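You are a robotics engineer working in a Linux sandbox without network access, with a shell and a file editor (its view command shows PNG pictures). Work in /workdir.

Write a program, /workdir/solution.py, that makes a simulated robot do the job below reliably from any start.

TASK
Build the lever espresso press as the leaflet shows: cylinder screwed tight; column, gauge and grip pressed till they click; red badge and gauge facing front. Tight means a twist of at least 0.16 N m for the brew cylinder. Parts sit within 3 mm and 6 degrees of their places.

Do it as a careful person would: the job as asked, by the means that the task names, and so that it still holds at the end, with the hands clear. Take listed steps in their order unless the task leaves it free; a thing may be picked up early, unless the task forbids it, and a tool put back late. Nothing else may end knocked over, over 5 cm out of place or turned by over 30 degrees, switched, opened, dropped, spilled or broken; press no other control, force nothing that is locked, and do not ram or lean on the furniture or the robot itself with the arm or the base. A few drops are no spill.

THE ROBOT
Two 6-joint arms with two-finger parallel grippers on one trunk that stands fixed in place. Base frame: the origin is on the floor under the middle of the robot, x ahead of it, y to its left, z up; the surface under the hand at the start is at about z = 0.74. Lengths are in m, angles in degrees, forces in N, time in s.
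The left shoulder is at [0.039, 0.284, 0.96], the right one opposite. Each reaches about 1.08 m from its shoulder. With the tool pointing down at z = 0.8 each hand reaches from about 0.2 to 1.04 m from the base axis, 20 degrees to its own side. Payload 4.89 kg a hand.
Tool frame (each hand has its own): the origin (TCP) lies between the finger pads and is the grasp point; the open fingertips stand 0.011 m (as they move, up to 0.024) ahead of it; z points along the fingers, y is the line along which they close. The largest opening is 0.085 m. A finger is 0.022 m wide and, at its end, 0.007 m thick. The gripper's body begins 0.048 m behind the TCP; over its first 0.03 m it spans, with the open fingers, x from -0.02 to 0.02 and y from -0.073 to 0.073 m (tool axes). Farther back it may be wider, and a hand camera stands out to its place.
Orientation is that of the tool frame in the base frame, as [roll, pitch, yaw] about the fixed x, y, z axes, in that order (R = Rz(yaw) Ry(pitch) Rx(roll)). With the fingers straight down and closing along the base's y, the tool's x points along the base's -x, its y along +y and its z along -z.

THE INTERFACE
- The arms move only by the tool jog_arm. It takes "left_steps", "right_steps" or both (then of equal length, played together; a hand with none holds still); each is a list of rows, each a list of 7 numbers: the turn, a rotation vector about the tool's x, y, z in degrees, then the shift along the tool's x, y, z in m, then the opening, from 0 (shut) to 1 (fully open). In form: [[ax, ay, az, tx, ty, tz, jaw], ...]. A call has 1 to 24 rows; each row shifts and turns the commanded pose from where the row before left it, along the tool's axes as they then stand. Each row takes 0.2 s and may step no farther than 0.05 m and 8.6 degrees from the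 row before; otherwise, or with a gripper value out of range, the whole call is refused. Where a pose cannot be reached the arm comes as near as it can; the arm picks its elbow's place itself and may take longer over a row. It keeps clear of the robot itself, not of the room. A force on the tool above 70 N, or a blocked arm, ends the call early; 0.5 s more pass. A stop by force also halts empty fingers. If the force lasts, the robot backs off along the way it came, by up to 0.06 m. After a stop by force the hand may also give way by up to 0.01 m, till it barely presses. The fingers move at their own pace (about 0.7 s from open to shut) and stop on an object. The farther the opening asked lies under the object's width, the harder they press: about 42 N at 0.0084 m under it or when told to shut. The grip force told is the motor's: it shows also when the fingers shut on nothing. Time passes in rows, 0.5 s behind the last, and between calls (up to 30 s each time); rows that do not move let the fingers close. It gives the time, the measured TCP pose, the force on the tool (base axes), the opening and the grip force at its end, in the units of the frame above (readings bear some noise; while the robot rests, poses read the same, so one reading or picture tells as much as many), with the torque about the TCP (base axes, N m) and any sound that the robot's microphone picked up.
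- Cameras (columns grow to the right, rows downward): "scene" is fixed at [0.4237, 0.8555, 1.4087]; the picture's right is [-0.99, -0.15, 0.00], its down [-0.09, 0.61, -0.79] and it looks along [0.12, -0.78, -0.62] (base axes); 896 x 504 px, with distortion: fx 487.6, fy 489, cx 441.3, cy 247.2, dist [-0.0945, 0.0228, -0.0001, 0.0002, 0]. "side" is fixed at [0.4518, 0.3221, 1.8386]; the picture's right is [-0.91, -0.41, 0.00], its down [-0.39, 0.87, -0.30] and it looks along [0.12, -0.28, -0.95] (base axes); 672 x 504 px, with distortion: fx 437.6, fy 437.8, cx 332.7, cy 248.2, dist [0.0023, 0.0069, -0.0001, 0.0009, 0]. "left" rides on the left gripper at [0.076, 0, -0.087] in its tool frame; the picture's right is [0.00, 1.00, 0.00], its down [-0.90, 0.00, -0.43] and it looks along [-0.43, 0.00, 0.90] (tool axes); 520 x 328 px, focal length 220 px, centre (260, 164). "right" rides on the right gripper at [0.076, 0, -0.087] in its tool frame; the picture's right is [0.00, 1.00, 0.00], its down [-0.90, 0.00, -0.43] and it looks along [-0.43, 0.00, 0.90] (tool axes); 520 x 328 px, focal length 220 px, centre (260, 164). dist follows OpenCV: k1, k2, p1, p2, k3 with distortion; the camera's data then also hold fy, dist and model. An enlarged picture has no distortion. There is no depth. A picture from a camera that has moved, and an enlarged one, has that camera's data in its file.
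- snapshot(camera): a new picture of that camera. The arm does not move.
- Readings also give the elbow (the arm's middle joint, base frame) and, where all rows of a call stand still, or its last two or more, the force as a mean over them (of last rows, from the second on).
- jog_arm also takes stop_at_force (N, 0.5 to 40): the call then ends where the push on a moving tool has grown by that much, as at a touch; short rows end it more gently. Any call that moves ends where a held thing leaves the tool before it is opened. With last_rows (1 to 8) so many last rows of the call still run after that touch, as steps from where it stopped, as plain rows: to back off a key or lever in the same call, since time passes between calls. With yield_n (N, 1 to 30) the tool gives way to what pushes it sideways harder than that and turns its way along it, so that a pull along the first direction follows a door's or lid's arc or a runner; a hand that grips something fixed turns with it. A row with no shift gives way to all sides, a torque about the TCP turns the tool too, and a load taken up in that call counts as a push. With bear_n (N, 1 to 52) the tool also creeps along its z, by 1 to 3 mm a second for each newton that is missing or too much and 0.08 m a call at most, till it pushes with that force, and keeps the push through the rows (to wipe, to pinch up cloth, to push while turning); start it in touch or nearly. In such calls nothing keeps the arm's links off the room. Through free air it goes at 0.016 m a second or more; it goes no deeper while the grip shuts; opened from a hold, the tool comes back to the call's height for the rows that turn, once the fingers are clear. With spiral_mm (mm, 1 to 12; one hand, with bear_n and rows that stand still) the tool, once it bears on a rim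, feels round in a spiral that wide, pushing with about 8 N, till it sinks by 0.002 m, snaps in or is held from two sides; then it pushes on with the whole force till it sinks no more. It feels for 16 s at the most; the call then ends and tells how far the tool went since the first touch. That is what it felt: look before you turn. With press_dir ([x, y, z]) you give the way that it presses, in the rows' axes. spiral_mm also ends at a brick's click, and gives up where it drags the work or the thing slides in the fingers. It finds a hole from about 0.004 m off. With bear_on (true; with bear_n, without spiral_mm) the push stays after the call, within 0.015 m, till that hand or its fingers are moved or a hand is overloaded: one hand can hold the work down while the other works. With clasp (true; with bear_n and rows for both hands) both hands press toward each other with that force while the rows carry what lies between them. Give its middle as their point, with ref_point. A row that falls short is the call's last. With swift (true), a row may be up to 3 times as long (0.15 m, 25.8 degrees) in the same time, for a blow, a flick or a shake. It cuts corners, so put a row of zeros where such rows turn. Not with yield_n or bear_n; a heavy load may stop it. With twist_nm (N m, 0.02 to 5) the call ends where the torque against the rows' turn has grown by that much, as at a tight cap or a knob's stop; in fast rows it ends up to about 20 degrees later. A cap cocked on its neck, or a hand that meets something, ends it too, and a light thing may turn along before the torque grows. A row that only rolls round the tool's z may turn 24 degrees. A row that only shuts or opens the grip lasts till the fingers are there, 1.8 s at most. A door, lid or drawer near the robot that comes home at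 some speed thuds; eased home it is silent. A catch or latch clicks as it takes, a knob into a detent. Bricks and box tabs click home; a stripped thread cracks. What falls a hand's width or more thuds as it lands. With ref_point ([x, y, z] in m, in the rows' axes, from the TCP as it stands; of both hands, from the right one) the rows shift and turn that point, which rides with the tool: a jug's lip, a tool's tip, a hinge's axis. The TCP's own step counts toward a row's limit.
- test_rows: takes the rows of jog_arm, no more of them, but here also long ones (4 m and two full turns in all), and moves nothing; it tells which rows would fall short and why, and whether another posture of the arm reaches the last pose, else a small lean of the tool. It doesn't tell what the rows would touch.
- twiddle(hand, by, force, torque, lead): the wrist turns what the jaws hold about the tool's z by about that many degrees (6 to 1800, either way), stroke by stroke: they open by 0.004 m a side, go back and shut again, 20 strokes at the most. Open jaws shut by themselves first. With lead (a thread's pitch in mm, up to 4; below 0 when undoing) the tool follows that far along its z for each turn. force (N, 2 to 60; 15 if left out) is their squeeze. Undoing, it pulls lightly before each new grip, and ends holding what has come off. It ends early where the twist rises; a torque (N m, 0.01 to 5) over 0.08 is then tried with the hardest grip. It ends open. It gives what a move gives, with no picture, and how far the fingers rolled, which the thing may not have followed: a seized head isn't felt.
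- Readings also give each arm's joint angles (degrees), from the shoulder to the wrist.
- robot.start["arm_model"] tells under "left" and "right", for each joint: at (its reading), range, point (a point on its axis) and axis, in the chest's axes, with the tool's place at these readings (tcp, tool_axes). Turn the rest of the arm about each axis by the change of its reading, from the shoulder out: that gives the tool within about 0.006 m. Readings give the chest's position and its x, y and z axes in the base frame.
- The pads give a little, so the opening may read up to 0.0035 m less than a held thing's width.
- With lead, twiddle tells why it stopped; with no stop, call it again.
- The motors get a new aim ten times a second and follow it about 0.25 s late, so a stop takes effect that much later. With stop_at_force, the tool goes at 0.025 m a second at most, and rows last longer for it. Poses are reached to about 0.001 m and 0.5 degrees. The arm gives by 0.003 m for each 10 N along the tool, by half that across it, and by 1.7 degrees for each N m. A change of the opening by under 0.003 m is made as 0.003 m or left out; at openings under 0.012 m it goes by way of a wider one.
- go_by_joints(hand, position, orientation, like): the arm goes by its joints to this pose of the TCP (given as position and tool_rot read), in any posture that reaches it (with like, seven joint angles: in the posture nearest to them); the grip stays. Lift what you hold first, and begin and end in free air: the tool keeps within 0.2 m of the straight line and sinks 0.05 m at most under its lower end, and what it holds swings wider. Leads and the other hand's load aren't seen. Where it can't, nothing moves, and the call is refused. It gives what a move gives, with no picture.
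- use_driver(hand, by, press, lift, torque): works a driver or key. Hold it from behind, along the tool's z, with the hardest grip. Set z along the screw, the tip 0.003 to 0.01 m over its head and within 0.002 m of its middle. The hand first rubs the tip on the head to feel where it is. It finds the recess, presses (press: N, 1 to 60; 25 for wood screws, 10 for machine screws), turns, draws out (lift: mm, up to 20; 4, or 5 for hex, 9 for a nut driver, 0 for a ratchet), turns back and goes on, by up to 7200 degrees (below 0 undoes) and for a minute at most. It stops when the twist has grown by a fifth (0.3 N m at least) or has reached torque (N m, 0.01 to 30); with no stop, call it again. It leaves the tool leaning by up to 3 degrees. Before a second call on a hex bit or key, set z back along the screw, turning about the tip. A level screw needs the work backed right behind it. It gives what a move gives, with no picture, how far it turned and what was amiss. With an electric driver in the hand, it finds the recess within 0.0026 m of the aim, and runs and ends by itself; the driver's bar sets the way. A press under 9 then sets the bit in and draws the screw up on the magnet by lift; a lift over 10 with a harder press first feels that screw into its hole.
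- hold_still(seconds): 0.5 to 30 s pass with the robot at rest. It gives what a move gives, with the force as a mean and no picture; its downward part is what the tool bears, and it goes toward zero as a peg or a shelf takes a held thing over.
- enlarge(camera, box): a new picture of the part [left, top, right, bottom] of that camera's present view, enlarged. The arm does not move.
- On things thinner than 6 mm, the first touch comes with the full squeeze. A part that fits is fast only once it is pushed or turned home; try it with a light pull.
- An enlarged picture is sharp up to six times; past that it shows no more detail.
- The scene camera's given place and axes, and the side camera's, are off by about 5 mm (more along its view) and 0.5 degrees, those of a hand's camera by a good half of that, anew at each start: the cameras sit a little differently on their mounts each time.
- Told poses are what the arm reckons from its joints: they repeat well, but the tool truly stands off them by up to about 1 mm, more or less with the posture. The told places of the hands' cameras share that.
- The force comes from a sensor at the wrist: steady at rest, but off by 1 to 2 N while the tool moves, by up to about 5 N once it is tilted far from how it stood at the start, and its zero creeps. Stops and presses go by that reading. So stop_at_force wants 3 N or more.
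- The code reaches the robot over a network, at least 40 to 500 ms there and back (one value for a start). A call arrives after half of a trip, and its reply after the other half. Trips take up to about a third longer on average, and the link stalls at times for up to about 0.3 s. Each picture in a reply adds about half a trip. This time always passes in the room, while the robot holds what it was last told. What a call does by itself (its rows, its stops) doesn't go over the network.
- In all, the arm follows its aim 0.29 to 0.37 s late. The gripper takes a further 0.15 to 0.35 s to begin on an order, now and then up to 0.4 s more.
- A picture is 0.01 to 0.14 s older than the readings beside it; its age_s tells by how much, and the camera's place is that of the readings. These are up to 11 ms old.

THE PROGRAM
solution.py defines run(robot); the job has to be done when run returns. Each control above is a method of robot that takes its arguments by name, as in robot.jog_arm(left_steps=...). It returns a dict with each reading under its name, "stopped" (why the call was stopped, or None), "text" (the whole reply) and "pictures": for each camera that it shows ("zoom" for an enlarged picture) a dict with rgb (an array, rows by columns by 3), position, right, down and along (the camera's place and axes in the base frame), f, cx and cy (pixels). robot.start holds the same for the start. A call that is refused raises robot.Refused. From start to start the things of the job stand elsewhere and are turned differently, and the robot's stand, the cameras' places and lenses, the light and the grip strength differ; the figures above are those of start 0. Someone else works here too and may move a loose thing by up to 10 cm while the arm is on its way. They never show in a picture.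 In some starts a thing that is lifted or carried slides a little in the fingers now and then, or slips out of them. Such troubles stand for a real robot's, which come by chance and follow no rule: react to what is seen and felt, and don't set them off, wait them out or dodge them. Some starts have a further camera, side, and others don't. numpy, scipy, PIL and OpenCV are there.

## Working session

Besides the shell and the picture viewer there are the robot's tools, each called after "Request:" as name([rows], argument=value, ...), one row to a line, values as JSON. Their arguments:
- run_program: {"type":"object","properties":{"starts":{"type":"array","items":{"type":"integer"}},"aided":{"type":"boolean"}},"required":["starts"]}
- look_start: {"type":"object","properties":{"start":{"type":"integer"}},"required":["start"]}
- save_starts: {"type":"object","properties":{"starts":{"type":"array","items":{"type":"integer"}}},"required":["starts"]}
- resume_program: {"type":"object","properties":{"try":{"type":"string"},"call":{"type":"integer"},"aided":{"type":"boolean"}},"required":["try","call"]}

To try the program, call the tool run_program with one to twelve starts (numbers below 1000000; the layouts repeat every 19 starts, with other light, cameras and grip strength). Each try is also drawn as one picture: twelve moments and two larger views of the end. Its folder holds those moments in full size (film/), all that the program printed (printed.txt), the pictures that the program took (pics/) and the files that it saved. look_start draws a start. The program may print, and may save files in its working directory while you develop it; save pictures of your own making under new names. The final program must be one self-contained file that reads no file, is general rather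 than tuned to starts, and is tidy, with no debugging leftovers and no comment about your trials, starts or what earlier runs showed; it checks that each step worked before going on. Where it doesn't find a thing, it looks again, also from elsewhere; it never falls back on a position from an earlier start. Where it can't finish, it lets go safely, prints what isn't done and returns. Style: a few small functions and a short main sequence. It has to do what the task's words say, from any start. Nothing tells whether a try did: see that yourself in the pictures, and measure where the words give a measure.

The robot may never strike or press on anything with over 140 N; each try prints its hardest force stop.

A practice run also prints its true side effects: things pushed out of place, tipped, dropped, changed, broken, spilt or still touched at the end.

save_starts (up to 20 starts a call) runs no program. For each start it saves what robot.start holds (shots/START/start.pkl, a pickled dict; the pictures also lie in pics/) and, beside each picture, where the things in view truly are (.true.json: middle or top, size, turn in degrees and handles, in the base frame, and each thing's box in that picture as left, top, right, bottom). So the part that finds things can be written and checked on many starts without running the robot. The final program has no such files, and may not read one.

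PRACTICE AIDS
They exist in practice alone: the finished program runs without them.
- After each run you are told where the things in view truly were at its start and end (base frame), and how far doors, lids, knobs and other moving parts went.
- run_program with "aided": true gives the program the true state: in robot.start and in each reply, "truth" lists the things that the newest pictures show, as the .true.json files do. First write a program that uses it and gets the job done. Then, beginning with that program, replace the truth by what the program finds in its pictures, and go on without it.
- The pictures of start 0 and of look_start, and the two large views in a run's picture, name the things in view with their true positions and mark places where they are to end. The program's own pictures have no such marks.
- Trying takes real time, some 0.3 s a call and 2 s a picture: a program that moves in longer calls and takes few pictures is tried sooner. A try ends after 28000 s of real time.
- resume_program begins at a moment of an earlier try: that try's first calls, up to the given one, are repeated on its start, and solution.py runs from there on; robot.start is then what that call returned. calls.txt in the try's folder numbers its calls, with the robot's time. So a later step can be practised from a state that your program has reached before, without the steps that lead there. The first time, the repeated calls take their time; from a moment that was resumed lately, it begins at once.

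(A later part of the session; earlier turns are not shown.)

```bash
cd /workdir && cat src/h_act.py src/i_main.py; cat dev/stress.py dev/dbg.py dev/mk.sh dev/final.sh dev/tr.sh
```

```text
# ---------------------------------------------------------------- handling

def close_in(hand, name, hold, tool, helpers=()):
    """Comes up to a part, looks at it once more and takes hold of it."""
    where = hand.where
    hand.set_jaw(hold.width + SPREAD)
    hand.go(tool @ shift(z=-40), still=2)
    before, views = where[name], [shoot(h, tool[:3, 3], 0.045) for h in (hand, *helpers)]
    share = fit(views, where, [[name]], (4, 2, 1), (1, 1, 1, 1.5, 1.5, 1.5))[0][0]
    LOG(f'pre-grasp {share:.2f}', views, [name], before)  #D
    if share < 0.4 or back_to_front(views, where, name):
        where[name] = before
        raise Trouble(f'the {name} is not where it was')
    tool = where[name] @ inv(before) @ tool
    hand.slide(tool @ shift(z=-32))
    if not hand.slide(tool, step=0.006, stop_at_force=6, still=1)['stopped']:
        hand.settle(tool, 0.6 * MM)
    else:  #D
        LOG(f'touched {gap(hand.tool, tool)}')  #D
    if gap(hand.tool, tool)[0] > 3 * MM:
        raise Trouble(f'the fingers did not get to the {name}')
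    hand.set_jaw(0)
    LOG(f'width {hand.width:.1f} of {hold.width} force {hand.force}')  #D
    if not -4.5 < hand.width - hold.width < 2:
        raise Trouble(f'the fingers missed the {name}')
    hand.held, hand.grasp, hand.girth = name, inv(tool) @ where[name], hand.width


def lift(hand, goal):
    """Draws the held part off its seat if it is there, else takes it off the table and towards the goal."""
    where, name, seat = hand.where, hand.held, SEATS.get(hand.held)
    if seat and seat.on in where.built and in_place(where, name, seat.depth + seat.hover, 4):
        way = seat_of(where, name)[:3, :3] @ seat.way
        hand.slide(pose(way * (left_to_go(where, name) - seat.depth - seat.hover) * MM) @ hand.tool, step=0.005)
    elif apply(where[name], SHAPES[name].hull)[:, 2].min() < BOARD + 0.03:
        hand.jog(low_way(hand, goal))


def let_go(hand):
    """Opens the fingers, if they are shut on anything, and draws back."""
    hand.held = None
    if hand.jaw == 0 and hand.width > 2:
        hand.set_jaw(hand.width + SPREAD + 2)
    hand.slide(hand.tool @ shift(z=-40), step=0.015)


def fetch(legs, name):
    """Picks a part up, and passes it on where the plan says so. Returns the last leg."""
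    LOG('plan ' + ' '.join(f'{l.hand.name}({angle((l.hand.tool if l.start is None else l.start)[:3,2],-Z):.0f},{angle(l.end[:3,2],-Z):.0f})' for l in legs))  #D
    hand, hold, start, end = legs[0]
    hand.other.park(start, start @ shift(z=-100))
    if not hand.held:
        close_in(hand, name, hold, start)
        lift(hand, end)
    for leg in legs[1:]:
        hand.go(end)
        close_in(leg.hand, name, leg.hold, leg.start, [hand])
        let_go(hand)
        hand.park()
    return legs[-1]


def set_down(leg):
    leg.hand.go(shift(z=15) @ leg.end)
    leg.hand.slide(shift(z=-6) @ leg.end, step=0.005, stop_at_force=12 if leg.hand.held == 'foot' else 5)
    let_go(leg.hand)


def find(hands, name):
    """Brings what is known of a part up to date, whether it lies loose or is held; any other part is put down."""
    for hand in hands:
        if hand.held == name:
            return regard(hand)
        if hand.held:
            clear_away(hands, hand.held)
    locate(hands, name)


def put_aside(hands, name, onward=False):
    """Lays a part on a free place; with `onward`, on one from which it can be taken to its seat."""
    where = hands[0].where
    for place in free_places(where, name):
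        legs = plan(hands, name, shift(z=3) @ place, False)
        if legs and (not onward or plan(hands, name, drop_off(where, name), name in SEATS, place)):
            set_down(fetch(legs, name))
            return True
    return False


def clear_away(hands, name):
    find(hands, name)
    if not put_aside(hands, name):
        raise Trouble(f'the {name} is in the way')


def take(hands, name):
    """Gets a part into a hand, held so that it can go to its place. Makes room first where that is needed."""
    where = hands[0].where
    for _ in range(4):
        if legs := plan(hands, name, drop_off(where, name), name in SEATS):
            return fetch(legs, name)
        if not put_aside(hands, name, onward=True):
            points = apply(where[name], SHAPES[name].hull)
            room, neighbour = min([(room_between(where, points, other), other) for other in loose_parts(where, name)],
                                  default=(1, None))
            if room > 0.04:
                break
            clear_away(hands, neighbour)
        find(hands, name)
    raise Trouble(f'no way to handle the {name}')


def draw_back(hands):
    """Gets the hands, and what they hold, out of touch with other things."""
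    for hand in sorted(hands, key=lambda hand: bool(hand.held)):
        with suppress(Trouble):
            if hand.held and not hand.where.fast:
                lift(hand, hand.tool)
            elif hand.jaw < hand.width - 2 or -0.5 < clearance(hand.side, hand.tool, hand.width, hand.obstacles()) < 0.012:
                let_go(hand)


# ---------------------------------------------------------------- putting parts in

def line_up(hand, name, end):
    """Brings the held part just before its seat, by what both cameras show of the two."""
    where, seat, watcher = hand.where, SEATS[name], hand.other
    hand.go(hovering(short_of(end @ hand.grasp, name, -seat.drop), name) @ inv(hand.grasp), still=2)
    reserved = [arm_blocks(hand.side, end @ shift(z=-back), hand.width) for back in (0, 40)]
    stand(watcher, mouth(where, name), 0.05, 0.24, (70, 58), reserved=reserved)
    for reaches in ((6, 3, 1.5, 0.8), (2, 1, 0.6), (2, 1, 0.6)):
        views = [shoot(hand, mouth(where, name), 0.06), shoot(watcher, mouth(where, name), 0.045)]
        if not fit_both(views, where, name, reaches):
            raise Trouble(f'the {name} or its seat is not where it should be')
        hand.grasp = inv(hand.tool) @ where[name]
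        end = short_of(nearest_seat(where, name), name, seat.drop) @ inv(hand.grasp)
        if clearance(hand.side, end, hand.width, hand.obstacles()) < -1.5 * MM:
            raise Trouble(f'the {name} has slid too far in the fingers')
        goal = short_of(nearest_seat(where, name), name, seat.depth + 4) @ inv(hand.grasp)
        done = gap(hand.tool, goal)[0] < 2 * MM
        hand.slide(goal, step=0.01, still=2)
        hand.settle(goal)
        if done:
            return


def insert(hand, name):
    """Slides the held part in, slowly at both ends; where it catches, feels for the hole."""
    where, seat = hand.where, SEATS[name]
    way, end, caught = seat_of(where, name)[:3, :3] @ seat.way, seat.drop or -2, np.inf
    while True:
        for stop, step in ((max(seat.depth - 5, end), 1), (seat.short + 4, 4), (end, 1)):
            goal = pose(way * (left_to_go(where, name) - stop) * MM) @ hand.tool
            if left_to_go(where, name) > stop + 1 and hand.slide(goal, step * MM, stop_at_force=3 + step / 2, still=1)['stopped']:
                break
        LOG(f'advance left {left_to_go(where, name):.1f} {hand.force}')  #D
        before, caught = caught, left_to_go(where, name)
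        if caught <= seat.short:
            return
        if caught > before - 1.5:
            if name == 'pin' and 12 < caught < 21:  # it is through the fork's cheek, so the lever lies amiss
                where.built.remove('lever')
            raise Trouble(f'the {name} did not go in')
        reply = hand.jog([], still=4, bear_n=5, spiral_mm=3, press_dir=(way @ hand.tool[:3, :3]).tolist())
        LOG(f'spiral left {left_to_go(where, name):.1f} {hand.force}', text=reply)  #D


def bear_down(hand):
    """Presses downward, harder and harder, till it clicks."""
    for force in (15, 28, 40, 50):
        if not hand.where.fast:
            reply = hand.jog([], still=4, bear_n=force, press_dir=(-Z @ hand.tool[:3, :3]).tolist())
            LOG(f'bear {force} z {hand.tool[2, 3] / MM:.1f} force {hand.force}', text=reply)  #D


def easiest(hand, poses, jaw=0):
    """The easiest of these poses that are free for a hand."""
    blocks = hand.obstacles()
    tool = cheapest([(strain(hand.side, T), T) for T in poses],
                    lambda T: 0 if clearance(hand.side, T, jaw, blocks) > 1.5 * MM else np.inf)[1]
    if tool is None:
        raise Trouble(f'no room for the {hand.name} hand')
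    return tool


def press_column(hand):
    """Presses on the fork with shut fingers."""
    hand.other.park()
    top = hand.where['column'] @ shift(z=210 + 4 + fingertip(0))
    tool = easiest(hand, [top @ turn(Z, a) @ DOWN for a in (0, 180)])
    hand.go(shift(z=15) @ tool)
    hand.set_jaw(0)
    hand.slide(tool, still=1)
    hand.settle(tool, 0.7 * MM)
    hand.slide(shift(z=-8) @ tool, step=0.004, stop_at_force=4)
    bear_down(hand)
    let_go(hand)


def stroke(hand, middle, degrees, step, torque):
    """Takes the cylinder anew and turns it clockwise about the middle pose. Tells whether the twist rose so much."""
    start = middle @ turn(Z, -degrees / 2)
    hand.set_jaw(62)
    hand.slide(start, step=0.015, still=1)
    hand.settle(start, 0.6 * MM)
    hand.set_jaw(0)
    if abs(hand.width - 50) > 4:
        raise Trouble('the fingers missed the cylinder')
    m0 = hand.moment  #D
    reply = hand.jog([hand.tool @ turn(Z, a) for a in np.arange(step, degrees + 0.1, step)], bear_n=4, twist_nm=torque)
    LOG(f'stroke {gap(start, hand.tool)[1]:.0f} z {hand.tool[2, 3] / MM:.1f} force {hand.force} moment {m0} {hand.moment}', text=reply)  #D
    return 'torque' in (reply['stopped'] or '')


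def screw(hand):
    """Turns the cylinder briskly till it meets its gasket, then slowly till it is tight."""
    hand.other.park()
    top = seat_of(hand.where, 'cylinder') @ shift(z=31 + fingertip(51))
    middle = easiest(hand, [top @ turn(Z, a) @ DOWN for a in (90, -90)], 62)
    hand.set_jaw(62)
    hand.go(middle @ shift(z=-40) @ turn(Z, -45))
    if not (any(stroke(hand, middle, 90, 5, 0.1) for _ in range(14))
            and any(stroke(hand, middle, 36, 1.5, 0.25) for _ in range(4))):
        raise Trouble('the cylinder did not come tight')
    hand.where.fast = True
    let_go(hand)


def move_both(hands, shifts):
    """Shifts both hands at once (base frame, m)."""
    reply = hands[0].robot.jog_arm(**{hand.name + '_steps': hand.rows([pose(by) @ hand.tool], 1)
                                      for hand, by in zip(hands, shifts)})
    for hand in hands:
        hand.read(reply)


def braces(where):
    """The tool's poses with its shut fingertips just behind the column's top."""
    tips = where['column'] @ shift(0, 12.8 + 11 + 4, 190)
    return [tips @ turn(Y, roll) @ turn(X, -lean) @ turn(Z, spin) @ shift(z=fingertip(0)) @ DOWN
            for roll, lean, spin in product((0, -20, 20, -35, 35), (0, 10, 20, 30), (90, -90))]


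def squeeze_grip(hand):
    """Presses the grip on till it clicks, while the other hand backs the column with its shut fingers."""
    where, other = hand.where, hand.other
    x, y, _ = apply(inv(where['column']), middle_of(where, 'grip'))
    straight = where['column'] @ turn(Z, np.degrees(np.arctan(x / y))) @ inv(where['column'])
    hand.slide(straight @ hand.tool, step=MM, still=1)
    where['lever'] = straight @ where['lever']
    tool, way = easiest(other, braces(where)), -where['lever'][:3, 2]
    other.set_jaw(0)
    other.go(pose(way * 15 * MM) @ tool)
    other.slide(tool, still=1)
    other.slide(pose(-way * 6 * MM) @ tool, step=MM, stop_at_force=2)
    free = hand.force
    for _ in range(24):
        if not where.fast and (free - hand.force) @ way < 52:
            move_both((hand, other), (way * MM, -way * MM))
            LOG(f'squeeze left {left_to_go(where, "grip"):.1f} {hand.force} {other.force}')  #D
    move_both((hand, other), [h.force @ way * way * 0.15 * MM for h in (hand, other)])
    LOG(f'relax {hand.force} {other.force}')  #D
    other.slide(pose(way * 20 * MM) @ other.tool, step=0.005)


def sits_right(views, where, name):
    where[name] = nearest_seat(where, name)
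    return fit_both(views, where, name, (5, 3, 1.5, 0.8)) and in_place(where, name)


def check(hand, name):
    """Looks whether the part that this hand has let go of sits in its place."""
    where = hand.where
    centre, radius = apply(seat_of(where, name), SHAPES[name].middle), SHAPES[name].radius + 0.02
    views = [shoot(hand, centre, radius), *look(hand.other, centre, radius, 1, 0.24, (70, 58, 45), name=name)]
    if not sits_right(views, where, name):
        raise Trouble(f'the {name} does not sit right')
    if name == 'column':
        where[name] = seat_of(where, name)


def bring(hands, name):
    """Takes a part and puts it into its place."""
    leg = take(hands, name)
    hand = leg.hand
    if name == 'foot':
        set_down(leg)
        return locate(hands, name)
    line_up(hand, name, leg.end)
    insert(hand, name)
    if name == 'lever':  # against the back of the fork, where the holes meet
        hand.slide(pose(hand.where[name][:3, 2] * -4 * MM) @ hand.tool, step=0.5 * MM, stop_at_force=2.5, still=1)
        LOG(f'backed {apply(inv(seat_of(hand.where, name)), hand.where[name][:3, 3]) / MM} {hand.force}')  #D
    if name == 'gauge':
        bear_down(hand)
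    if name == 'grip':
        squeeze_grip(hand)
    let_go(hand)


def assemble(hands, name):
    """Does what is left to do of one step of the leaflet, and makes sure of it."""
    where = hands[0].where
    find(hands, name)
    if not where.fast:
        for other in in_the_way(where, name):
            clear_away(hands, other)
            find(hands, name)
        there = name not in ('gauge', 'lever', 'grip') and in_place(where, name, {'column': 5, 'cylinder': 6}.get(name, 0))
        if not there or any(hand.held for hand in hands):
            bring(hands, name)
    hand = min(hands, key=lambda hand: norm(hand.tool[:3, 3] - middle_of(where, name)))
    if name in ('column', 'cylinder') and not where.fast:
        (press_column if name == 'column' else screw)(hand)
    if name in ('column', 'gauge', 'grip') and not where.fast:
        raise Trouble(f'the {name} has not clicked')
    if name != 'foot':
        check(hand, name)
    where.built.append(name)
    where.fast = False


# ---------------------------------------------------------------- the job

def build_up_to(hands, last):
    """Does the steps that are open up to this one. After trouble it begins anew from what is seen then."""
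    where, troubles = hands[0].where, []
    while len(troubles) < 10 and troubles.count(NotFound) < 3:
        try:
            if troubles:
                draw_back(hands)
            if troubles and where.built:
                locate_press(hands)
            for name in ORDER[:ORDER.index(last) + 1]:
                if name not in where.built:
                    assemble(hands, name)
            return
        except Trouble as trouble:
            print(f'Trouble: {trouble}.')
            troubles.append(type(trouble))
    raise Trouble(f'gave up after {len(troubles)} tries')


def review_beaker(hands):
    """Looks again at the beaker, which only stands there, and opens its step anew if it has been knocked."""
    where = hands[0].where
    views = views_of(hands, middle_of(where, 'beaker'), 0.06, 2, 0.24, (70, 58), 'beaker')
    if views and not sits_right(views, where, 'beaker'):
        where.built.remove('beaker')


def clear_off(hands):
    """Puts down what is still held, and takes the hands away."""
    draw_back(hands)
    for hand in hands:
        with suppress(Trouble):
            if hand.held and not put_aside(hands, hand.held):
                hand.slide(pose(Z * (TABLE - hand.tool[2, 3])) @ hand.tool, step=0.01, stop_at_force=8)
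                let_go(hand)
    for hand in hands:
        with suppress(Trouble):
            hand.park()


def run(robot):
    robot = Spy(robot)  #D
    where = Scene()
    hands = Hand(robot, 'left', where), Hand(robot, 'right', where)
    hands[0].other, hands[1].other = hands[::-1]
    try:
        if BLOB: resume(hands)  #D
        else:  #D
            explore(hands); report(hands)  #D
        #F explore(hands)
        for name in ORDER:
            if name == UNTIL: raise Trouble('until')  #D
            if name not in where.built: save(hands, name)  #D
            build_up_to(hands, name)
        save(hands, 'review')  #D
        review_beaker(hands)
        build_up_to(hands, ORDER[-1])
        print('The press is built.')
    except (Trouble, robot.Refused) as trouble:
        if str(trouble) != 'until': traceback.print_exc()  #D
        print(f'Stopped: {trouble}. Not done: {", ".join(loose_parts(where)) or "the last look at the beaker"}.')
    except Exception: traceback.print_exc()  #D
    dump(robot)  #D
    clear_off(hands)

# ---- dev: let each part fall once on its way, and tell where it is found
DROPS=set(ORDER[8:]); RNG=np.random.default_rng(int(time.time())); _jog=Hand.jog; _locate=locate; ROW={n:int(RNG.integers(2,14)) for n in ORDER}; FELL=set()
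def _dropping(self,path,still=0,**how):
    name=self.held
    if name in DROPS and not how and path:
        k=ROW[name]; ROW[name]-=len(path)+2
        if k<len(path):
            k=max(k,0); DROPS.discard(name); FELL.add(name); rows=self.rows(path[:k+3])
            for r in rows[k:]: r[6]=min(1,(self.width+12)/85)
            self.held=None; self.read(self.robot.jog_arm(**{self.name+'_steps':rows[:24]})); self.jaw=min(85,self.width)
            self.where[name]=self.tool@self.grasp; LOG(f'DROP row {k} of {len(path)} at {middle_of(self.where,name)}')
            self.where[name]=landing(self.where,name); raise Trouble(f'the {name} was let fall')
    return _jog(self,path,still,**how)
Hand.jog=_dropping
def locate(hands,name):
    where=hands[0].where; t0=Spy.me.calls; before=middle_of(where,name)
    try: _locate(hands,name)
    finally:
        t=Spy.me.truth.get(name)
        if name in FELL and t:
            FELL.discard(name); LOG(f'landed {np.array(t["centre"])} went {norm((t["centre"]-before)[:2])*1000:.0f} tilt {t["tilt"]} miss {norm(middle_of(where,name)-t["centre"])*1000:.0f} calls {Spy.me.calls-t0}')
        if t and t['centre'][2]<0.7 or Spy.me.calls-t0>100: raise SystemError('fell off or not found')


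# ---- dev helpers
import pickle, time, os, traceback
np.set_printoptions(suppress=True,precision=2,linewidth=180)
TRUE={'foot':'press foot','pan':'drip pan','grate':'drip grate','beaker':'enamel beaker','column':'column','arm':'brew arm','basket':'press basket','plate':'shower plate','cylinder':'brew cylinder','sleeve':'heat sleeve','piston':'piston','gauge':'pressure gauge','lever':'lever','pin':'hinge pin','grip':'lever grip','frame board':'frame board','lever board':'lever board','leaflet':'press leaflet'}
NAME={v:k for k,v in TRUE.items()}
def from_truth(n,t):
    R=turn(Z,t['yaw'])@turn(X,t['tilt'])
    return pose(np.array(t['centre'])-R[:3,:3]@SHAPES[n].middle,R[:3,:3])
class Spy:
    """records pictures + truth"""
    me=None
    def __init__(s,robot):
        s.robot=robot; s.start=robot.start; s.Refused=robot.Refused; s.truth={}; s.log=[]; s.state={}; s.tag='explore'; s.calls=0; s.scenes=[]; s.note(robot.start); Spy.me=s
    def note(s,r):
        for t in r.get('truth') or []:
            if t['name'] in NAME: s.truth[NAME[t['name']]]=t
        s.state.update({k:v for k,v in r.items() if k.startswith(('left_','right_','clock'))})
    def __getattr__(s,name):
        def call(**kw):
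            s.calls+=1
            r=getattr(s.robot,name)(**kw); s.note(r)
            if name in('enlarge','snapshot'):
                s.log=s.log[-1:]; s.log.append(dict(tag=s.tag,hand=kw['camera'],picture=list(r['pictures'].values())[0],state=dict(s.state),truth={NAME[t['name']]:t for t in r.get('truth') or [] if t['name'] in NAME}))
            else:
                said=[l for l in r['text'].split('\n') if not l.startswith(('left_','right_','clock','chest')) and 'joints allow' not in l]
                if any(w in l for l in said for w in('sound','click','thud','crack','heard')): print(f'   [{s.calls}] SOUND',[l[:150] for l in said if 'heard' in l])
            return r
        return call
def draw(view, where, names, scale=1, gamma=0.75):
    im = cv2.resize((255 * (view.rgb / 255.) ** gamma).astype(np.uint8), None, fx=scale, fy=scale, interpolation=cv2.INTER_CUBIC)
    if names:
        uv = (view.pixels(apply(inv(view.camera), visible_edges(view, where, names)[:, :3])) + 0.5) * scale - 0.5
        for u, v in uv:
            if abs(u) < 5000 and abs(v) < 5000: cv2.circle(im, (int(u * 16), int(v * 16)), 12, (255, 0, 255), -1, cv2.LINE_AA, 4)
    return im
def LOG(msg,views=(),names=(),before=None,text=None):
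    s=Spy.me
    if s is None: return
    if views:
        where=views[0].hand.where; n=names[0]
        s.scenes.append(dict(tag=s.tag,msg=msg,call=s.calls,names=list(names),built=list(where.built),where=dict(where),truth=dict(s.truth),views=[dict(hand=v.hand.name,rgb=v.rgb,f=v.f,centre=v.centre,told=v.told,mount=v.hand.mount,grippers=[(g.width,T) for g,T in v.grippers],table_colour=v.hand.table_colour) for v in views]))
        if before is not None:
            D=inv(before)@where[n]
            msg+=f' moved {apply(D,SHAPES[n].middle)*1000-SHAPES[n].middle*1000} {Rotation.from_matrix(D[:3,:3]).as_rotvec(degrees=True)}'
        if n in s.truth and s.log and n in s.log[-1]['truth']: msg+=f' vs truth {np.round((apply(where[n],SHAPES[n].middle)-s.truth[n]["centre"])*1000,1)} tilt {s.truth[n]["tilt"]}'
        cv2.imwrite(f'v{s.calls:04d}_{s.tag}_{msg.split()[0]}.jpg',np.hstack([draw(v,where,[m for m in names if m in where]) for v in views[:3]])[...,::-1])
    if text: msg+=' '+' | '.join(l.split('; the commanded')[0].replace('the force on the tool changed by as much as was asked','force') for l in text['text'].split('\n') if l and not l.startswith(('left_','right_','clock','chest')) and 'joints allow' not in l)[:200]
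    print(f'[{s.calls}] {s.tag}: {msg}',flush=True)
def two_hands(robot):
    where=Scene()
    L,R=Hand(robot,'left',where),Hand(robot,'right',where); L.other,R.other=R,L
    return where,L,R
def replay(log):
    class Rb: start=log[0]['state']
    where,L,R=two_hands(Rb); views=[]
    for e in log:
        L.read(e['state']); R.read(e['state'])
        v=View(e['picture'],L if e['hand']=='left' else R); v.tag=e['tag']; v.truth=e['truth']; views.append(v)
    return where,L,R,views
KEEP=('jaw','mount','held','grasp','girth','table_colour','tool','width','force')
def save(hands,label):
    s=Spy.me; s.tag=label; pickle.dump((s.calls,dict(hands[0].where),[{k:getattr(h,k) for k in KEEP} for h in hands],s.state,s.truth),open(f'state_{label}.pkl','wb'))
    print(f'[{s.calls}] == {label} clock {s.state["clock"]:.0f} cpu {time.process_time():.0f}',flush=True)
def resume(hands):
    import base64
    robot=Spy.me; calls,w,hs,state,truth=pickle.loads(base64.b64decode(BLOB)); robot.calls=calls; robot.state=dict(state); robot.truth=truth
    hands[0].where.update(w)
    for h,d in zip(hands,hs): h.__dict__.update(d)
    hands[0].where.built=ORDER[:ORDER.index(FROM)] if FROM in ORDER else list(ORDER)
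    if 'SETUP' in globals(): SETUP(hands)
def report(hands):
    where=hands[0].where
    for n,t in Spy.me.truth.items():
        if n in SHAPES and norm(middle_of(where,n)[:2]-t['centre'][:2])>.012: print('WRONG',n,middle_of(where,n),t['centre'])
def dump(robot):
    for sc in robot.scenes:
        for v in sc['views']: v['rgb']=cv2.imencode('.png',v['rgb'])[1]
    pickle.dump(robot.scenes,open('scenes.pkl','wb')); robot.scenes=[]
    print(f'[{robot.calls}] == end clock {robot.state["clock"]:.0f} cpu {time.process_time():.0f}')
UNTIL=None
_g=gripper
@lru_cache(None)
def gripper(width):
    g=_g(width); g.width=width; return g
class Cam: pass
def scene_views(sc):
    out=[]; cams={}; W=Scene(); W.update(sc['where']); W.built=sc.get('built',ORDER[:ORDER.index(sc['tag'])] if sc['tag'] in ORDER else []); sc['where']=W
    for d in sc['views']:
        c=cams.setdefault(d['hand'],Cam()); c.name=d['hand']; c.mount=d['mount']; c.table_colour=d['table_colour']; c.where=W; c.other=c; c.width=85; c.tool=np.eye(4)
        v=View(dict(rgb=d['rgb'] if d['rgb'].ndim==3 else cv2.imdecode(d['rgb'],1),f=d['f'],cx=d['centre'][0]+.5,cy=d['centre'][1]+.5,position=d['told'][:3,3],down=d['told'][:3,1],along=d['told'][:3,2]),c)
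        v.grippers=[(gripper(w),T) for w,T in d['grippers']]; out.append(v)
    return out
#!/bin/bash
# mk.sh [run label [until]]  -> dev solution.py (optionally with the state to resume from)
cd /workdir; cat src/*.py dev/dbg.py $EXTRA > solution.py
if [ -n "$1" ]; then python3 - "$1" "$2" "$3" <<'P'
import sys,base64,pickle
b=open(f'runs/{sys.argv[1]}/state_{sys.argv[2]}.pkl','rb').read()
open('solution.py','a').write(f"\nBLOB={base64.b64encode(b)!r}\nFROM={sys.argv[2]!r}\nUNTIL={sys.argv[3]!r}\n"); print('resume',sys.argv[1],'call',pickle.loads(b)[0])
P
else echo -e "\nBLOB=FROM=None" >> solution.py; fi
#!/bin/bash
# the program without the development lines
cd /workdir; cat src/*.py | grep -v '  #D$' | sed 's/#F //' > solution.py; python3 -m pyflakes solution.py 2>/dev/null; python3 -c "import ast;ast.parse(open('solution.py').read())"; wc -l solution.py
#!/bin/bash
# the notable lines of runs
for d in "$@"; do echo "## $d"; grep -i "trouble\|LOST\|STOPPED [[]\|WRONG\|touched\|spiral\|DROP\|landed\|MISS\|doubtful\|thud\|crack\|wide\|regard\|Error\|== end\|plan.*(.*(" $d/printed.txt | grep -v "^  \|^<run" | sed 's/the [a-z]* tool went since the first touch//; s/| stopped in row . ([a-z]* hand): it sank.*/SANK/' | cut -c1-${W:-130} | head -${N:-40}; done
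```

Request:
run_program(starts=[10,11], aided=true)

```text
start 10: the program ran to its end; ended at 2476 s after 1113 calls; force stops 0; side effects: none; picture: runs/029_start10/film.png
truly, at the start (base frame, m): press foot middle [0.555, 0.038, 0.765], turned 171.0 degrees; drip pan middle [0.406, 0.441, 0.756], turned 8.0 degrees; drip grate middle [0.403, 0.276, 0.753], turned -84.0 degrees; enamel beaker middle [0.398, 0.122, 0.765], turned -8.0 degrees; brew arm middle [0.586, 0.253, 0.766], turned -17.0 degrees; press basket middle [0.456, -0.358, 0.764], turned 94.0 degrees; shower plate middle [0.424, -0.235, 0.753], turned 150.0 degrees; heat sleeve middle [0.499, -0.121, 0.764], turned 91.0 degrees; piston middle [0.378, -0.159, 0.782], turned 61.0 degrees; lever middle [0.563, -0.224, 0.759], turned 0.0 degrees; hinge pin middle [0.616, -0.298, 0.758], turned -180.0 degrees; column middle [0.546, 0.408, 0.766], turned 116.0 degrees; brew cylinder middle [0.64, -0.38, 0.773], turned 44.0 degrees; pressure gauge middle [0.359, -0.275, 0.757], turned -115.0 degrees; lever grip middle [0.616, -0.177, 0.762], turned 0.0 degrees; lever board middle [0.505, -0.24, 0.749], turned -90.0 degrees
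truly, at the end (base frame, m): press foot middle [0.556, 0.037, 0.765], turned -85.0 degrees; drip pan middle [0.54, 0.035, 0.766], turned -85.0 degrees; drip grate middle [0.54, 0.034, 0.773], turned -85.0 degrees; enamel beaker middle [0.539, 0.035, 0.803], turned -8.0 degrees; brew arm middle [0.571, 0.022, 0.869], turned -85.0 degrees; press basket middle [0.539, 0.035, 0.858], turned 136.0 degrees; shower plate middle [0.538, 0.035, 0.873], turned 167.0 degrees; heat sleeve middle [0.538, 0.036, 0.897], turned 150.0 degrees; piston middle [0.538, 0.036, 0.911], turned 69.0 degrees; lever middle [0.545, 0.036, 0.953], turned -86.0 degrees; hinge pin middle [0.614, 0.032, 0.955], turned -175.0 degrees; column middle [0.614, 0.042, 0.863], turned -85.0 degrees; brew cylinder middle [0.538, 0.036, 0.893], turned -90.0 degrees; pressure gauge middle [0.543, -0.02, 0.892], turned -85.0 degrees; lever grip middle [0.464, 0.03, 0.951], turned -84.0 degrees; lever board middle [0.505, -0.24, 0.749], turned -90.0 degrees
ip was let fall.
[993] grip: inspect 0.70 0.69 moved [-0.88  0.75  0.01] [-0.   -0.    0.49] vs truth [ 0.7  1.  -0. ] tilt 0
[1003] grip: inspect 0.83 0.55 moved [49.54  3.23 39.94] [-0.1  -0.13  2.54] vs truth [-0.5  0.1 -0.6] tilt 90
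[1009] grip: inspect 0.68 0.60 moved [-0.39  0.82  0.25] [-0.51 -0.31  3.51] vs truth [-0.8 -0.1  0.2] tilt 90
[1009] grip: landed [ 0.51 -0.16  0.76] went 64 tilt 90 miss 1 calls 16
[1009] grip: plan right(2,2)
[1012] grip: pre-grasp 0.72 moved [ 1.09 -1.25 -0.91] [-0.13  0.24 -0.01] vs truth [ 0.3  0.8 -1. ] tilt 90
[1019] grip: width 25.6 of 25.8 force [0.8 0.9 0.5]
[1026] grip: line up [0.78 0.65 0.63] moved [-0.16  0.95  0.87] [0.82 0.77 0.05] vs truth [ 0.8 -0.2 -0.1] tilt 92
[1033] grip: line up [0.77 0.67 0.68] moved [ 0.01  0.03 -0.06] [-0.13 -0.03  0.07] vs truth [ 0.6 -0.8 -0.5] tilt 91
[1041] grip: advance left 2.9 [-1.   0.5  0.3]
[1051] grip: squeeze left 2.7 [-3.9  0.   1.2] [ 5.6 -0.9  2.3]
[1052] grip: squeeze left 2.7 [-3.9 -0.1  1.2] [7.7 0.6 2.1]
[1053] grip: squeeze left 2.6 [-8.5 -0.2  2.2] [10.7 -1.8  2. ]
[1054] grip: squeeze left 2.5 [-10.8  -1.2   2.5] [12.9 -0.3  2.2]
[1055] grip: squeeze left 2.5 [-13.5  -1.2   3.3] [17.8 -0.7  2.1]
[1056] grip: squeeze left 2.4 [-17.5  -1.4   3.6] [22.5 -1.5  2.2]
[1057] grip: squeeze left 2.4 [-19.8  -2.1   4. ] [22.8 -1.5  2.1]
   [1058] SOUND ['heard: snap']
[1058] grip: squeeze left 1.6 [-22.3  -1.    4.5] [27.5 -2.   2.3]
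[1059] grip: relax [-11.1  -0.3   2.4] [12.9 -0.5  2.2]
[1070] grip: check [0.75 0.63 0.83] moved [ 0.06 -0.26  1.4 ] [ 0.16 -0.13 -0.17] vs truth [ 1.4 -0.  -0.4] tilt 92
[1070] == review clock 2390 cpu 324
[1075] review: check [0.66 0.5 ] moved [9.64 5.05 0.38] [-0.02  0.55  0.09] vs truth [-0.9  0.1  0.3] tilt 0
[1079] review: inspect 0.70 0.55 moved [ 0.64  0.35 -0.31] [ 0.37 -0.53  2.68] vs truth [-0.9  0.9  0. ] tilt 0
[1079] review: plan left(60,60)
[1084] review: pre-grasp 0.67 moved [ 0.05 -0.05  0.08] [ 0.21 -0.06 -0.03] vs truth [-0.8  0.9  0.1] tilt 0
[1087] review: width 51.6 of 51.5 force [2.1 0.9 0.6]
[1093] review: line up [0.55 0.68] moved [-0.3  -0.41 -0.36] [ 0.78 -0.49 -0.24] vs truth [-0.2  0.1 -0.6] tilt 1
[1100] review: line up [0.59 0.67] moved [ 0.57 -0.24  0.17] [ 0.64 -0.37 -0.12] vs truth [ 0.   0.3 -0.6] tilt 1
[1106] review: advance left 0.1 [1.6 0.8 3.5]
[1111] review: check [0.6 0.6] moved [0.66 0.05 0.12] [ 1.02 -0.5  -0.15] vs truth [1.2 0.9 0. ] tilt 0
The press is built.
[1111] == end clock 2466 cpu 335

start 11: the program ran to its end; ended at 2505 s after 957 calls; force stops 3, the hardest at 91 N; side effects: press lever is still touched; picture: runs/029_start11/film.png
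truly, at the start (base frame, m): press foot middle [0.563, 0.029, 0.765], turned 84.0 degrees; drip pan middle [0.418, 0.443, 0.757], turned -176.0 degrees; drip grate middle [0.481, 0.269, 0.753], turned -109.0 degrees; enamel beaker middle [0.478, 0.124, 0.765], turned -174.0 degrees; brew arm middle [0.712, 0.282, 0.764], turned 9.0 degrees; press basket middle [0.461, -0.144, 0.764], turned 52.0 degrees; shower plate middle [0.44, -0.222, 0.752], turned -79.0 degrees; heat sleeve middle [0.654, -0.378, 0.761], turned -2.0 degrees; piston middle [0.515, -0.254, 0.782], turned 113.0 degrees; lever middle [0.642, -0.219, 0.759], turned 2.0 degrees; hinge pin middle [0.698, -0.291, 0.758], turned -178.0 degrees; column middle [0.612, 0.236, 0.766], turned 166.0 degrees; brew cylinder middle [0.451, -0.379, 0.773], turned -105.0 degrees; pressure gauge middle [0.594, -0.232, 0.758], turned 180.0 degrees; lever grip middle [0.693, -0.17, 0.762], turned 2.0 degrees; lever board middle [0.585, -0.237, 0.749], turned -88.0 degrees
truly, at the end (base frame, m): press foot middle [0.637, 0.017, 0.765], turned -87.0 degrees; drip pan middle [0.621, 0.017, 0.766], turned 93.0 degrees; drip grate middle [0.621, 0.016, 0.773], turned -87.0 degrees; enamel beaker middle [0.622, 0.017, 0.803], turned 26.0 degrees; brew arm middle [0.652, 0.002, 0.869], turned -87.0 degrees; press basket middle [0.62, 0.016, 0.859], turned 71.0 degrees; shower plate middle [0.62, 0.016, 0.874], turned -60.0 degrees; heat sleeve middle [0.619, 0.016, 0.897], turned 80.0 degrees; piston middle [0.619, 0.015, 0.911], turned 56.0 degrees; lever middle [0.361, -0.351, 1.091], turned 91.0 degrees; hinge pin middle [0.698, -0.291, 0.758], turned -178.0 degrees; column middle [0.695, 0.02, 0.863], turned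 -87.0 degrees; brew cylinder middle [0.62, 0.016, 0.893], turned -171.0 degrees; pressure gauge middle [0.623, -0.04, 0.892], turned -87.0 degrees; lever grip middle [0.693, -0.17, 0.762], turned 2.0 degrees; frame board middle [0.555, 0.31, 0.757], turned -90.0 degrees
 vs truth [ 0.3 -1.2 -0. ] tilt 0
[898] lever: regard 0.28 moved [-6.07 11.07 -1.51] [19.9   4.11 -3.41] vs truth [ 10.3  -5.7 -34.6] tilt 92
[898] lever: plan right(18,17)
[903] lever: line up [0.23 0.61] moved [-2.54  3.28 -0.06] [ 3.99 -0.73 -1.  ] vs truth [  7.8  -2.8 -27.1] tilt 92
Trouble: the lever or its seat is not where it should be.
[907] lever: inspect 0.67 0.69 moved [-0.07  0.11 -0.01] [ 0.   -0.    0.07] vs truth [ 0.4 -1.1 -0. ] tilt 0
[913] lever: regard 0.27 moved [ 3.36 -4.28 17.77] [35.07 -4.94 -1.05] vs truth [-10.6   2.2 -20.5] tilt 92
[913] lever: plan right(18,17)
[915] lever: STOPPED [0.64 0.02 0.95] [-1.7 -0.1  2.5] width 11.7 stops so far: 2, the hardest at 91 N | stopped in row 2 (right hand): the force on the tool passed its limit at 91 N (the readings are from after the stop)
Trouble: the right hand was stopped on its way.
[919] lever: inspect 0.67 0.72 moved [ 0.03 -0.09 -0.01] [ 0.   -0.   -0.02] vs truth [ 0.3 -0.1 -0. ] tilt 0
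[925] lever: regard 0.31 moved [ 3.07  2.85 18.66] [27.43 -4.17 -0.71] vs truth [-11.1   1.9 -27.2] tilt 92
[925] lever: plan right(18,17)
[930] lever: line up [0.34 0.63] moved [2.58 1.69 0.19] [ 1.49 -0.53  0.37] vs truth [  7.2   3.2 -25.2] tilt 92
Trouble: the lever or its seat is not where it should be.
[934] lever: inspect 0.67 0.72 moved [-0.07 -0.1   0.01] [-0.    0.    0.03] vs truth [ 0.2 -0.1 -0. ] tilt 0
[940] lever: regard 0.26 moved [ 2.64 -5.05 12.76] [32.95 -3.79 -3.45] vs truth [ -5.7   2.6 -19.3] tilt 92
[940] lever: plan right(18,17)
[945] lever: line up [0.32 0.62] moved [2.93 1.56 0.19] [ 1.4  -0.4   0.43] vs truth [  7.    3.3 -25.4] tilt 92
Trouble: the lever or its seat is not where it should be.
[946] lever: STOPPED [0.67 0.16 0.89] [-1.7  1.1 -0.6] width 84.6 stops so far: 3, the hardest at 91 N | stopped in row 7 (right hand): the force on the tool passed its limit at 70 N (the readings are from after the stop)
Trouble: the left hand was stopped on its way.
Traceback (most recent call last):
  File "solution.py", line 1859, in run
    build_up_to(hands, name)
    ~~~~~~~~~~~^^^^^^^^^^^^^
  File "solution.py", line 1822, in build_up_to
    raise Trouble(f'gave up after {len(troubles)} tries')
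<run_path>.Trouble: gave up after 10 tries
Stopped: gave up after 10 tries. Not done: lever, pin, grip.
[946] == end clock 2468 cpu 330
[946] lever: plan right(18,69) left(81,15)
[955] lever: pre-grasp 0.32 moved [ 0.16 -2.51 -1.41] [0.66 0.33 1.66] vs truth [-10.1  18.3  -8.4] tilt 4
```

```bash
cd /workdir && W=170 N=70 bash dev/tr.sh runs/029_start10 runs/029_start11
```

```text
## runs/029_start10
[57] explore: doubtful []
WRONG gauge [ 0.35 -0.26  0.75] [0.359, -0.275, 0.757]
[131] grate: LOST at [0.49 0.16 0.78] width 11.6 stopped in row 12 (left hand): the held thing left the tool
Trouble: the grate slipped out of the fingers.
[226] column: touched (np.float64(0.004059710096872008), np.float64(0.42971859737906076))
Trouble: the fingers did not get to the column.
[238] column: plan left(4,35) right(55,15)
[318] arm: LOST at [0.53 0.15 1.05] width 30.8 heard: thud | stopped in row 11 (left hand): the held thing left the tool
Trouble: the arm slipped out of the fingers.
[360] arm: spiral left 39.9 [ 4.2  0.8 -1. ] 
[462] cylinder: DROP row 5 of 19 at [ 0.67 -0.3   0.8 ]
Trouble: the cylinder was let fall.
[481] cylinder: landed [ 0.67 -0.34  0.77] went 39 tilt 11 miss 1 calls 10
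[579] sleeve: DROP row 2 of 7 at [ 0.48 -0.1   0.79]
Trouble: the sleeve was let fall.
[599] sleeve: landed [ 0.5  -0.12  0.76] went 28 tilt 0 miss 1 calls 11
[650] piston: DROP row 6 of 11 at [ 0.46 -0.11  0.81]
Trouble: the piston was let fall.
[670] piston: landed [ 0.43 -0.15  0.78] went 48 tilt 0 miss 1 calls 12
Trouble: the piston does not sit right.
[726] gauge: plan right(3,52) left(52,1)
[735] gauge: DROP row 4 of 16 at [ 0.42 -0.28  0.79]
Trouble: the gauge was let fall.
[757] gauge: wide vs truth [64.4  2.4  9.7] tilt 104
[765] gauge: landed [ 0.35 -0.28  0.76] went 64 tilt 104 miss 1 calls 21
[765] gauge: plan right(3,53) left(52,1)
[826] lever: DROP row 0 of 11 at [ 0.54 -0.17  0.86]
Trouble: the lever was let fall.
[843] lever: landed [ 0.53 -0.17  0.76] went 4 tilt 90 miss 1 calls 8
[871] lever: spiral left -0.2 [1.1 0.4 1. ] : [0.0014, -0.0015, -0.0206] SANK
[895] pin: DROP row 11 of 16 at [ 0.58 -0.1   0.79]
Trouble: the pin was let fall.
[919] pin: wide vs truth [ 42.4 148.   -0.3] tilt 90
[931] pin: landed [ 0.54 -0.25  0.76] went 154 tilt 90 miss 1 calls 28
[985] grip: DROP row 9 of 13 at [ 0.46 -0.12  0.79]
Trouble: the grip was let fall.
[1009] grip: landed [ 0.51 -0.16  0.76] went 64 tilt 90 miss 1 calls 16
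[1111] == end clock 2466 cpu 335
## runs/029_start11
[57] explore: doubtful []
[171] beaker: LOST at [0.5  0.09 0.8 ] width 24.6 stopped in row 7 (left hand): the held thing left the tool
Trouble: the beaker slipped out of the fingers.
[226] column: plan left(17,38) right(52,15)
[268] column: spiral left 1.7 [-2.4  1.1 -0.3] : [0.003, -0.0015, 0.0001]
[324] arm: spiral left 0.3 [ 2.2 -1.4  5.2] : [0.0005, 0.0004, -0.0001]
[428] cylinder: DROP row 5 of 28 at [ 0.51 -0.36  0.8 ]
Trouble: the cylinder was let fall.
[446] cylinder: landed [ 0.48 -0.38  0.78] went 39 tilt 16 miss 1 calls 10
[545] sleeve: DROP row 2 of 35 at [ 0.63 -0.36  0.79]
Trouble: the sleeve was let fall.
[564] sleeve: landed [ 0.65 -0.38  0.76] went 30 tilt 12 miss 1 calls 11
[616] piston: DROP row 6 of 18 at [ 0.5  -0.15  0.81]
Trouble: the piston was let fall.
[636] piston: wide vs truth [-39.2  97.2  18.6] tilt 103
[644] piston: landed [ 0.54 -0.25  0.76] went 105 tilt 103 miss 3 calls 22
[644] piston: plan right(5,51) left(54,1)
[703] gauge: plan right(0,45) left(45,15)
[714] gauge: DROP row 4 of 26 at [ 0.56 -0.19  0.79]
Trouble: the gauge was let fall.
[733] gauge: landed [ 0.59 -0.19  0.76] went 34 tilt 90 miss 1 calls 11
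[733] gauge: plan right(0,45) left(45,1)
[800] lever: DROP row 0 of 11 at [ 0.55 -0.14  0.86]
Trouble: the lever was let fall.
[821] lever: landed [ 0.55 -0.12  0.76] went 17 tilt 90 miss 2 calls 13
[821] lever: plan left(1,44) right(46,17)
Trouble: the lever or its seat is not where it should be.
[859] lever: regard 0.34 moved [ 6.03 -4.19 -2.89] [  2.04   1.87 -20.86] vs truth [ 10.7   5.7 -19.2] tilt 92
Trouble: the lever or its seat is not where it should be.
[873] lever: regard 0.30 moved [-2.95 10.11 -2.29] [19.28  1.02 -3.05] vs truth [ 11.   -2.6 -33.7] tilt 92
[875] lever: STOPPED [0.64 0.02 0.95] [-2.9 -3.5  4.5] width 11.7 stops so far: 1, the hardest at 89 N | stopped in row 2 (right hand): the force on the tool passed its l
Trouble: the right hand was stopped on its way.
[884] lever: regard 0.24 moved [ 2.86 -6.3  14.22] [30.58 -2.86 -2.27] vs truth [ -7.5   3.  -17.7] tilt 92
Trouble: the lever or its seat is not where it should be.
[898] lever: regard 0.28 moved [-6.07 11.07 -1.51] [19.9   4.11 -3.41] vs truth [ 10.3  -5.7 -34.6] tilt 92
Trouble: the lever or its seat is not where it should be.
[913] lever: regard 0.27 moved [ 3.36 -4.28 17.77] [35.07 -4.94 -1.05] vs truth [-10.6   2.2 -20.5] tilt 92
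[915] lever: STOPPED [0.64 0.02 0.95] [-1.7 -0.1  2.5] width 11.7 stops so far: 2, the hardest at 91 N | stopped in row 2 (right hand): the force on the tool passed its l
Trouble: the right hand was stopped on its way.
[925] lever: regard 0.31 moved [ 3.07  2.85 18.66] [27.43 -4.17 -0.71] vs truth [-11.1   1.9 -27.2] tilt 92
Trouble: the lever or its seat is not where it should be.
[940] lever: regard 0.26 moved [ 2.64 -5.05 12.76] [32.95 -3.79 -3.45] vs truth [ -5.7   2.6 -19.3] tilt 92
Trouble: the lever or its seat is not where it should be.
[946] lever: STOPPED [0.67 0.16 0.89] [-1.7  1.1 -0.6] width 84.6 stops so far: 3, the hardest at 91 N | stopped in row 7 (right hand): the force on the tool passed its l
Trouble: the left hand was stopped on its way.
[946] == end clock 2468 cpu 330
[946] lever: plan right(18,69) left(81,15)
```

```bash
cd /workdir && grep -n "lever:" runs/029_start11/printed.txt | head -40 | cut -c1-200; ls runs/029_start11 | grep lever | head -40
```

```text
179:[788] lever: inspect 0.78 0.67 moved [ 1.8  -0.31  0.23] [-0.67  0.21  5.42] vs truth [ 1.2 -0.7  0.2] tilt 90
180:[788] lever: plan right(15,17)
181:[792] lever: pre-grasp 0.78 moved [-0.16  0.52 -0.79] [0.59 0.06 0.01] vs truth [1.  0.  0.7] tilt 90
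182:[798] lever: width 12.1 of 11.6 force [ 0.9 -0.4 -0.3]
183:[800] lever: DROP row 0 of 11 at [ 0.55 -0.14  0.86]
185:[808] lever: inspect 0.70 0.64 moved [-0.08  0.22 -0.02] [-0.   0.  -0.2] vs truth [ 0.3 -0.6 -0. ] tilt 0
186:[817] lever: inspect 0.78 0.43 moved [  7.75  -4.43 -14.01] [35.63 37.53 83.76] vs truth [ 0.9 -1.1  0.1] tilt 90
187:[821] lever: inspect 0.78 0.47 moved [-0.24  0.04  0.28] [ 0.07 -0.12 -0.26] vs truth [ 1.1 -1.3 -0.1] tilt 90
188:[821] lever: landed [ 0.55 -0.12  0.76] went 17 tilt 90 miss 2 calls 13
189:[821] lever: plan left(1,44) right(46,17)
190:[825] lever: pre-grasp 0.88 moved [-1.06 -0.16 -0.26] [0.08 0.03 0.03] vs truth [ 1.  -1.1 -1.2] tilt 90
191:[828] lever: width 19.5 of 19.2 force [0.7 0.3 0.5]
192:[834] lever: pre-grasp 0.70 moved [ 0.93  0.15 -0.85] [ 0.04 -0.43  0.27] vs truth [ 0.8 -0.5  0. ] tilt 81
193:[840] lever: width 12.1 of 11.6 force [ 0.9 -2.1  0.4]
194:[850] lever: line up [0.22 0.48] moved [-0.85  2.71 -0.52] [ 4.24 -0.47 -1.02] vs truth [  8.8  -1.2 -26.3] tilt 92
196:[854] lever: inspect 0.59 0.67 moved [2.82 2.41 0.07] [0.01 0.   2.71] vs truth [0.7 0.6 0. ] tilt 0
197:[859] lever: regard 0.34 moved [ 6.03 -4.19 -2.89] [  2.04   1.87 -20.86] vs truth [ 10.7   5.7 -19.2] tilt 92
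198:[859] lever: plan right(19,17)
199:[864] lever: line up [0.34 0.63] moved [3.6  1.54 0.19] [1.29 0.81 0.24] vs truth [  7.8   3.8 -25.2] tilt 92
201:[868] lever: inspect 0.67 0.68 moved [ 0.8  -0.26 -0.04] [-0.01 -0.   -0.01] vs truth [ 0.5 -0.3 -0. ] tilt 0
202:[873] lever: regard 0.30 moved [-2.95 10.11 -2.29] [19.28  1.02 -3.05] vs truth [ 11.   -2.6 -33.7] tilt 92
203:[873] lever: plan right(19,17)
204:[875] lever: STOPPED [0.64 0.02 0.95] [-2.9 -3.5  4.5] width 11.7 stops so far: 1, the hardest at 89 N | stopped in row 2 (right hand): the force on the tool passed its limit at 89 N (the readings
206:[879] lever: inspect 0.68 0.70 moved [-0.16 -0.05  0.01] [0.   0.   0.03] vs truth [ 0.4 -1.1 -0. ] tilt 0
207:[884] lever: regard 0.24 moved [ 2.86 -6.3  14.22] [30.58 -2.86 -2.27] vs truth [ -7.5   3.  -17.7] tilt 92
208:[884] lever: plan right(18,17)
209:[889] lever: line up [0.3  0.64] moved [ 2.64  0.88 -1.29] [ 2.17 -0.35  0.62] vs truth [  9.2   2.8 -24.4] tilt 92
211:[893] lever: inspect 0.68 0.70 moved [ 0.09 -0.13  0.01] [-0.    0.    0.06] vs truth [ 0.3 -1.2 -0. ] tilt 0
212:[898] lever: regard 0.28 moved [-6.07 11.07 -1.51] [19.9   4.11 -3.41] vs truth [ 10.3  -5.7 -34.6] tilt 92
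213:[898] lever: plan right(18,17)
214:[903] lever: line up [0.23 0.61] moved [-2.54  3.28 -0.06] [ 3.99 -0.73 -1.  ] vs truth [  7.8  -2.8 -27.1] tilt 92
216:[907] lever: inspect 0.67 0.69 moved [-0.07  0.11 -0.01] [ 0.   -0.    0.07] vs truth [ 0.4 -1.1 -0. ] tilt 0
217:[913] lever: regard 0.27 moved [ 3.36 -4.28 17.77] [35.07 -4.94 -1.05] vs truth [-10.6   2.2 -20.5] tilt 92
218:[913] lever: plan right(18,17)
219:[915] lever: STOPPED [0.64 0.02 0.95] [-1.7 -0.1  2.5] width 11.7 stops so far: 2, the hardest at 91 N | stopped in row 2 (right hand): the force on the tool passed its limit at 91 N (the readings
221:[919] lever: inspect 0.67 0.72 moved [ 0.03 -0.09 -0.01] [ 0.   -0.   -0.02] vs truth [ 0.3 -0.1 -0. ] tilt 0
222:[925] lever: regard 0.31 moved [ 3.07  2.85 18.66] [27.43 -4.17 -0.71] vs truth [-11.1   1.9 -27.2] tilt 92
223:[925] lever: plan right(18,17)
224:[930] lever: line up [0.34 0.63] moved [2.58 1.69 0.19] [ 1.49 -0.53  0.37] vs truth [  7.2   3.2 -25.2] tilt 92
226:[934] lever: inspect 0.67 0.72 moved [-0.07 -0.1   0.01] [-0.    0.    0.03] vs truth [ 0.2 -0.1 -0. ] tilt 0
state_lever.pkl
v0788_lever_inspect.jpg
v0792_lever_pre-grasp.jpg
v0808_lever_inspect.jpg
v0817_lever_inspect.jpg
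v0821_lever_inspect.jpg
v0825_lever_pre-grasp.jpg
v0834_lever_pre-grasp.jpg
v0850_lever_line.jpg
v0854_lever_inspect.jpg
v0859_lever_regard.jpg
v0864_lever_line.jpg
v0868_lever_inspect.jpg
v0873_lever_regard.jpg
v0879_lever_inspect.jpg
v0884_lever_regard.jpg
v0889_lever_line.jpg
v0893_lever_inspect.jpg
v0898_lever_regard.jpg
v0903_lever_line.jpg
v0907_lever_inspect.jpg
v0913_lever_regard.jpg
v0919_lever_inspect.jpg
v0925_lever_regard.jpg
v0930_lever_line.jpg
v0934_lever_inspect.jpg
v0940_lever_regard.jpg
v0945_lever_line.jpg
v0955_lever_pre-grasp.jpg
```

```bash
cd /workdir/runs/029_start11 && python3 -c "
import cv2,numpy as np
ims=[cv2.imread(f) for f in ['v0821_lever_inspect.jpg','v0834_lever_pre-grasp.jpg','v0850_lever_line.jpg','v0859_lever_regard.jpg']]
w=max(i.shape[1] for i in ims)
cv2.imwrite('/workdir/t.jpg',np.vstack([np.pad(i,((0,0),(0,w-i.shape[1]),(0,0))) for i in ims]))"
```

```text
(no output)
```

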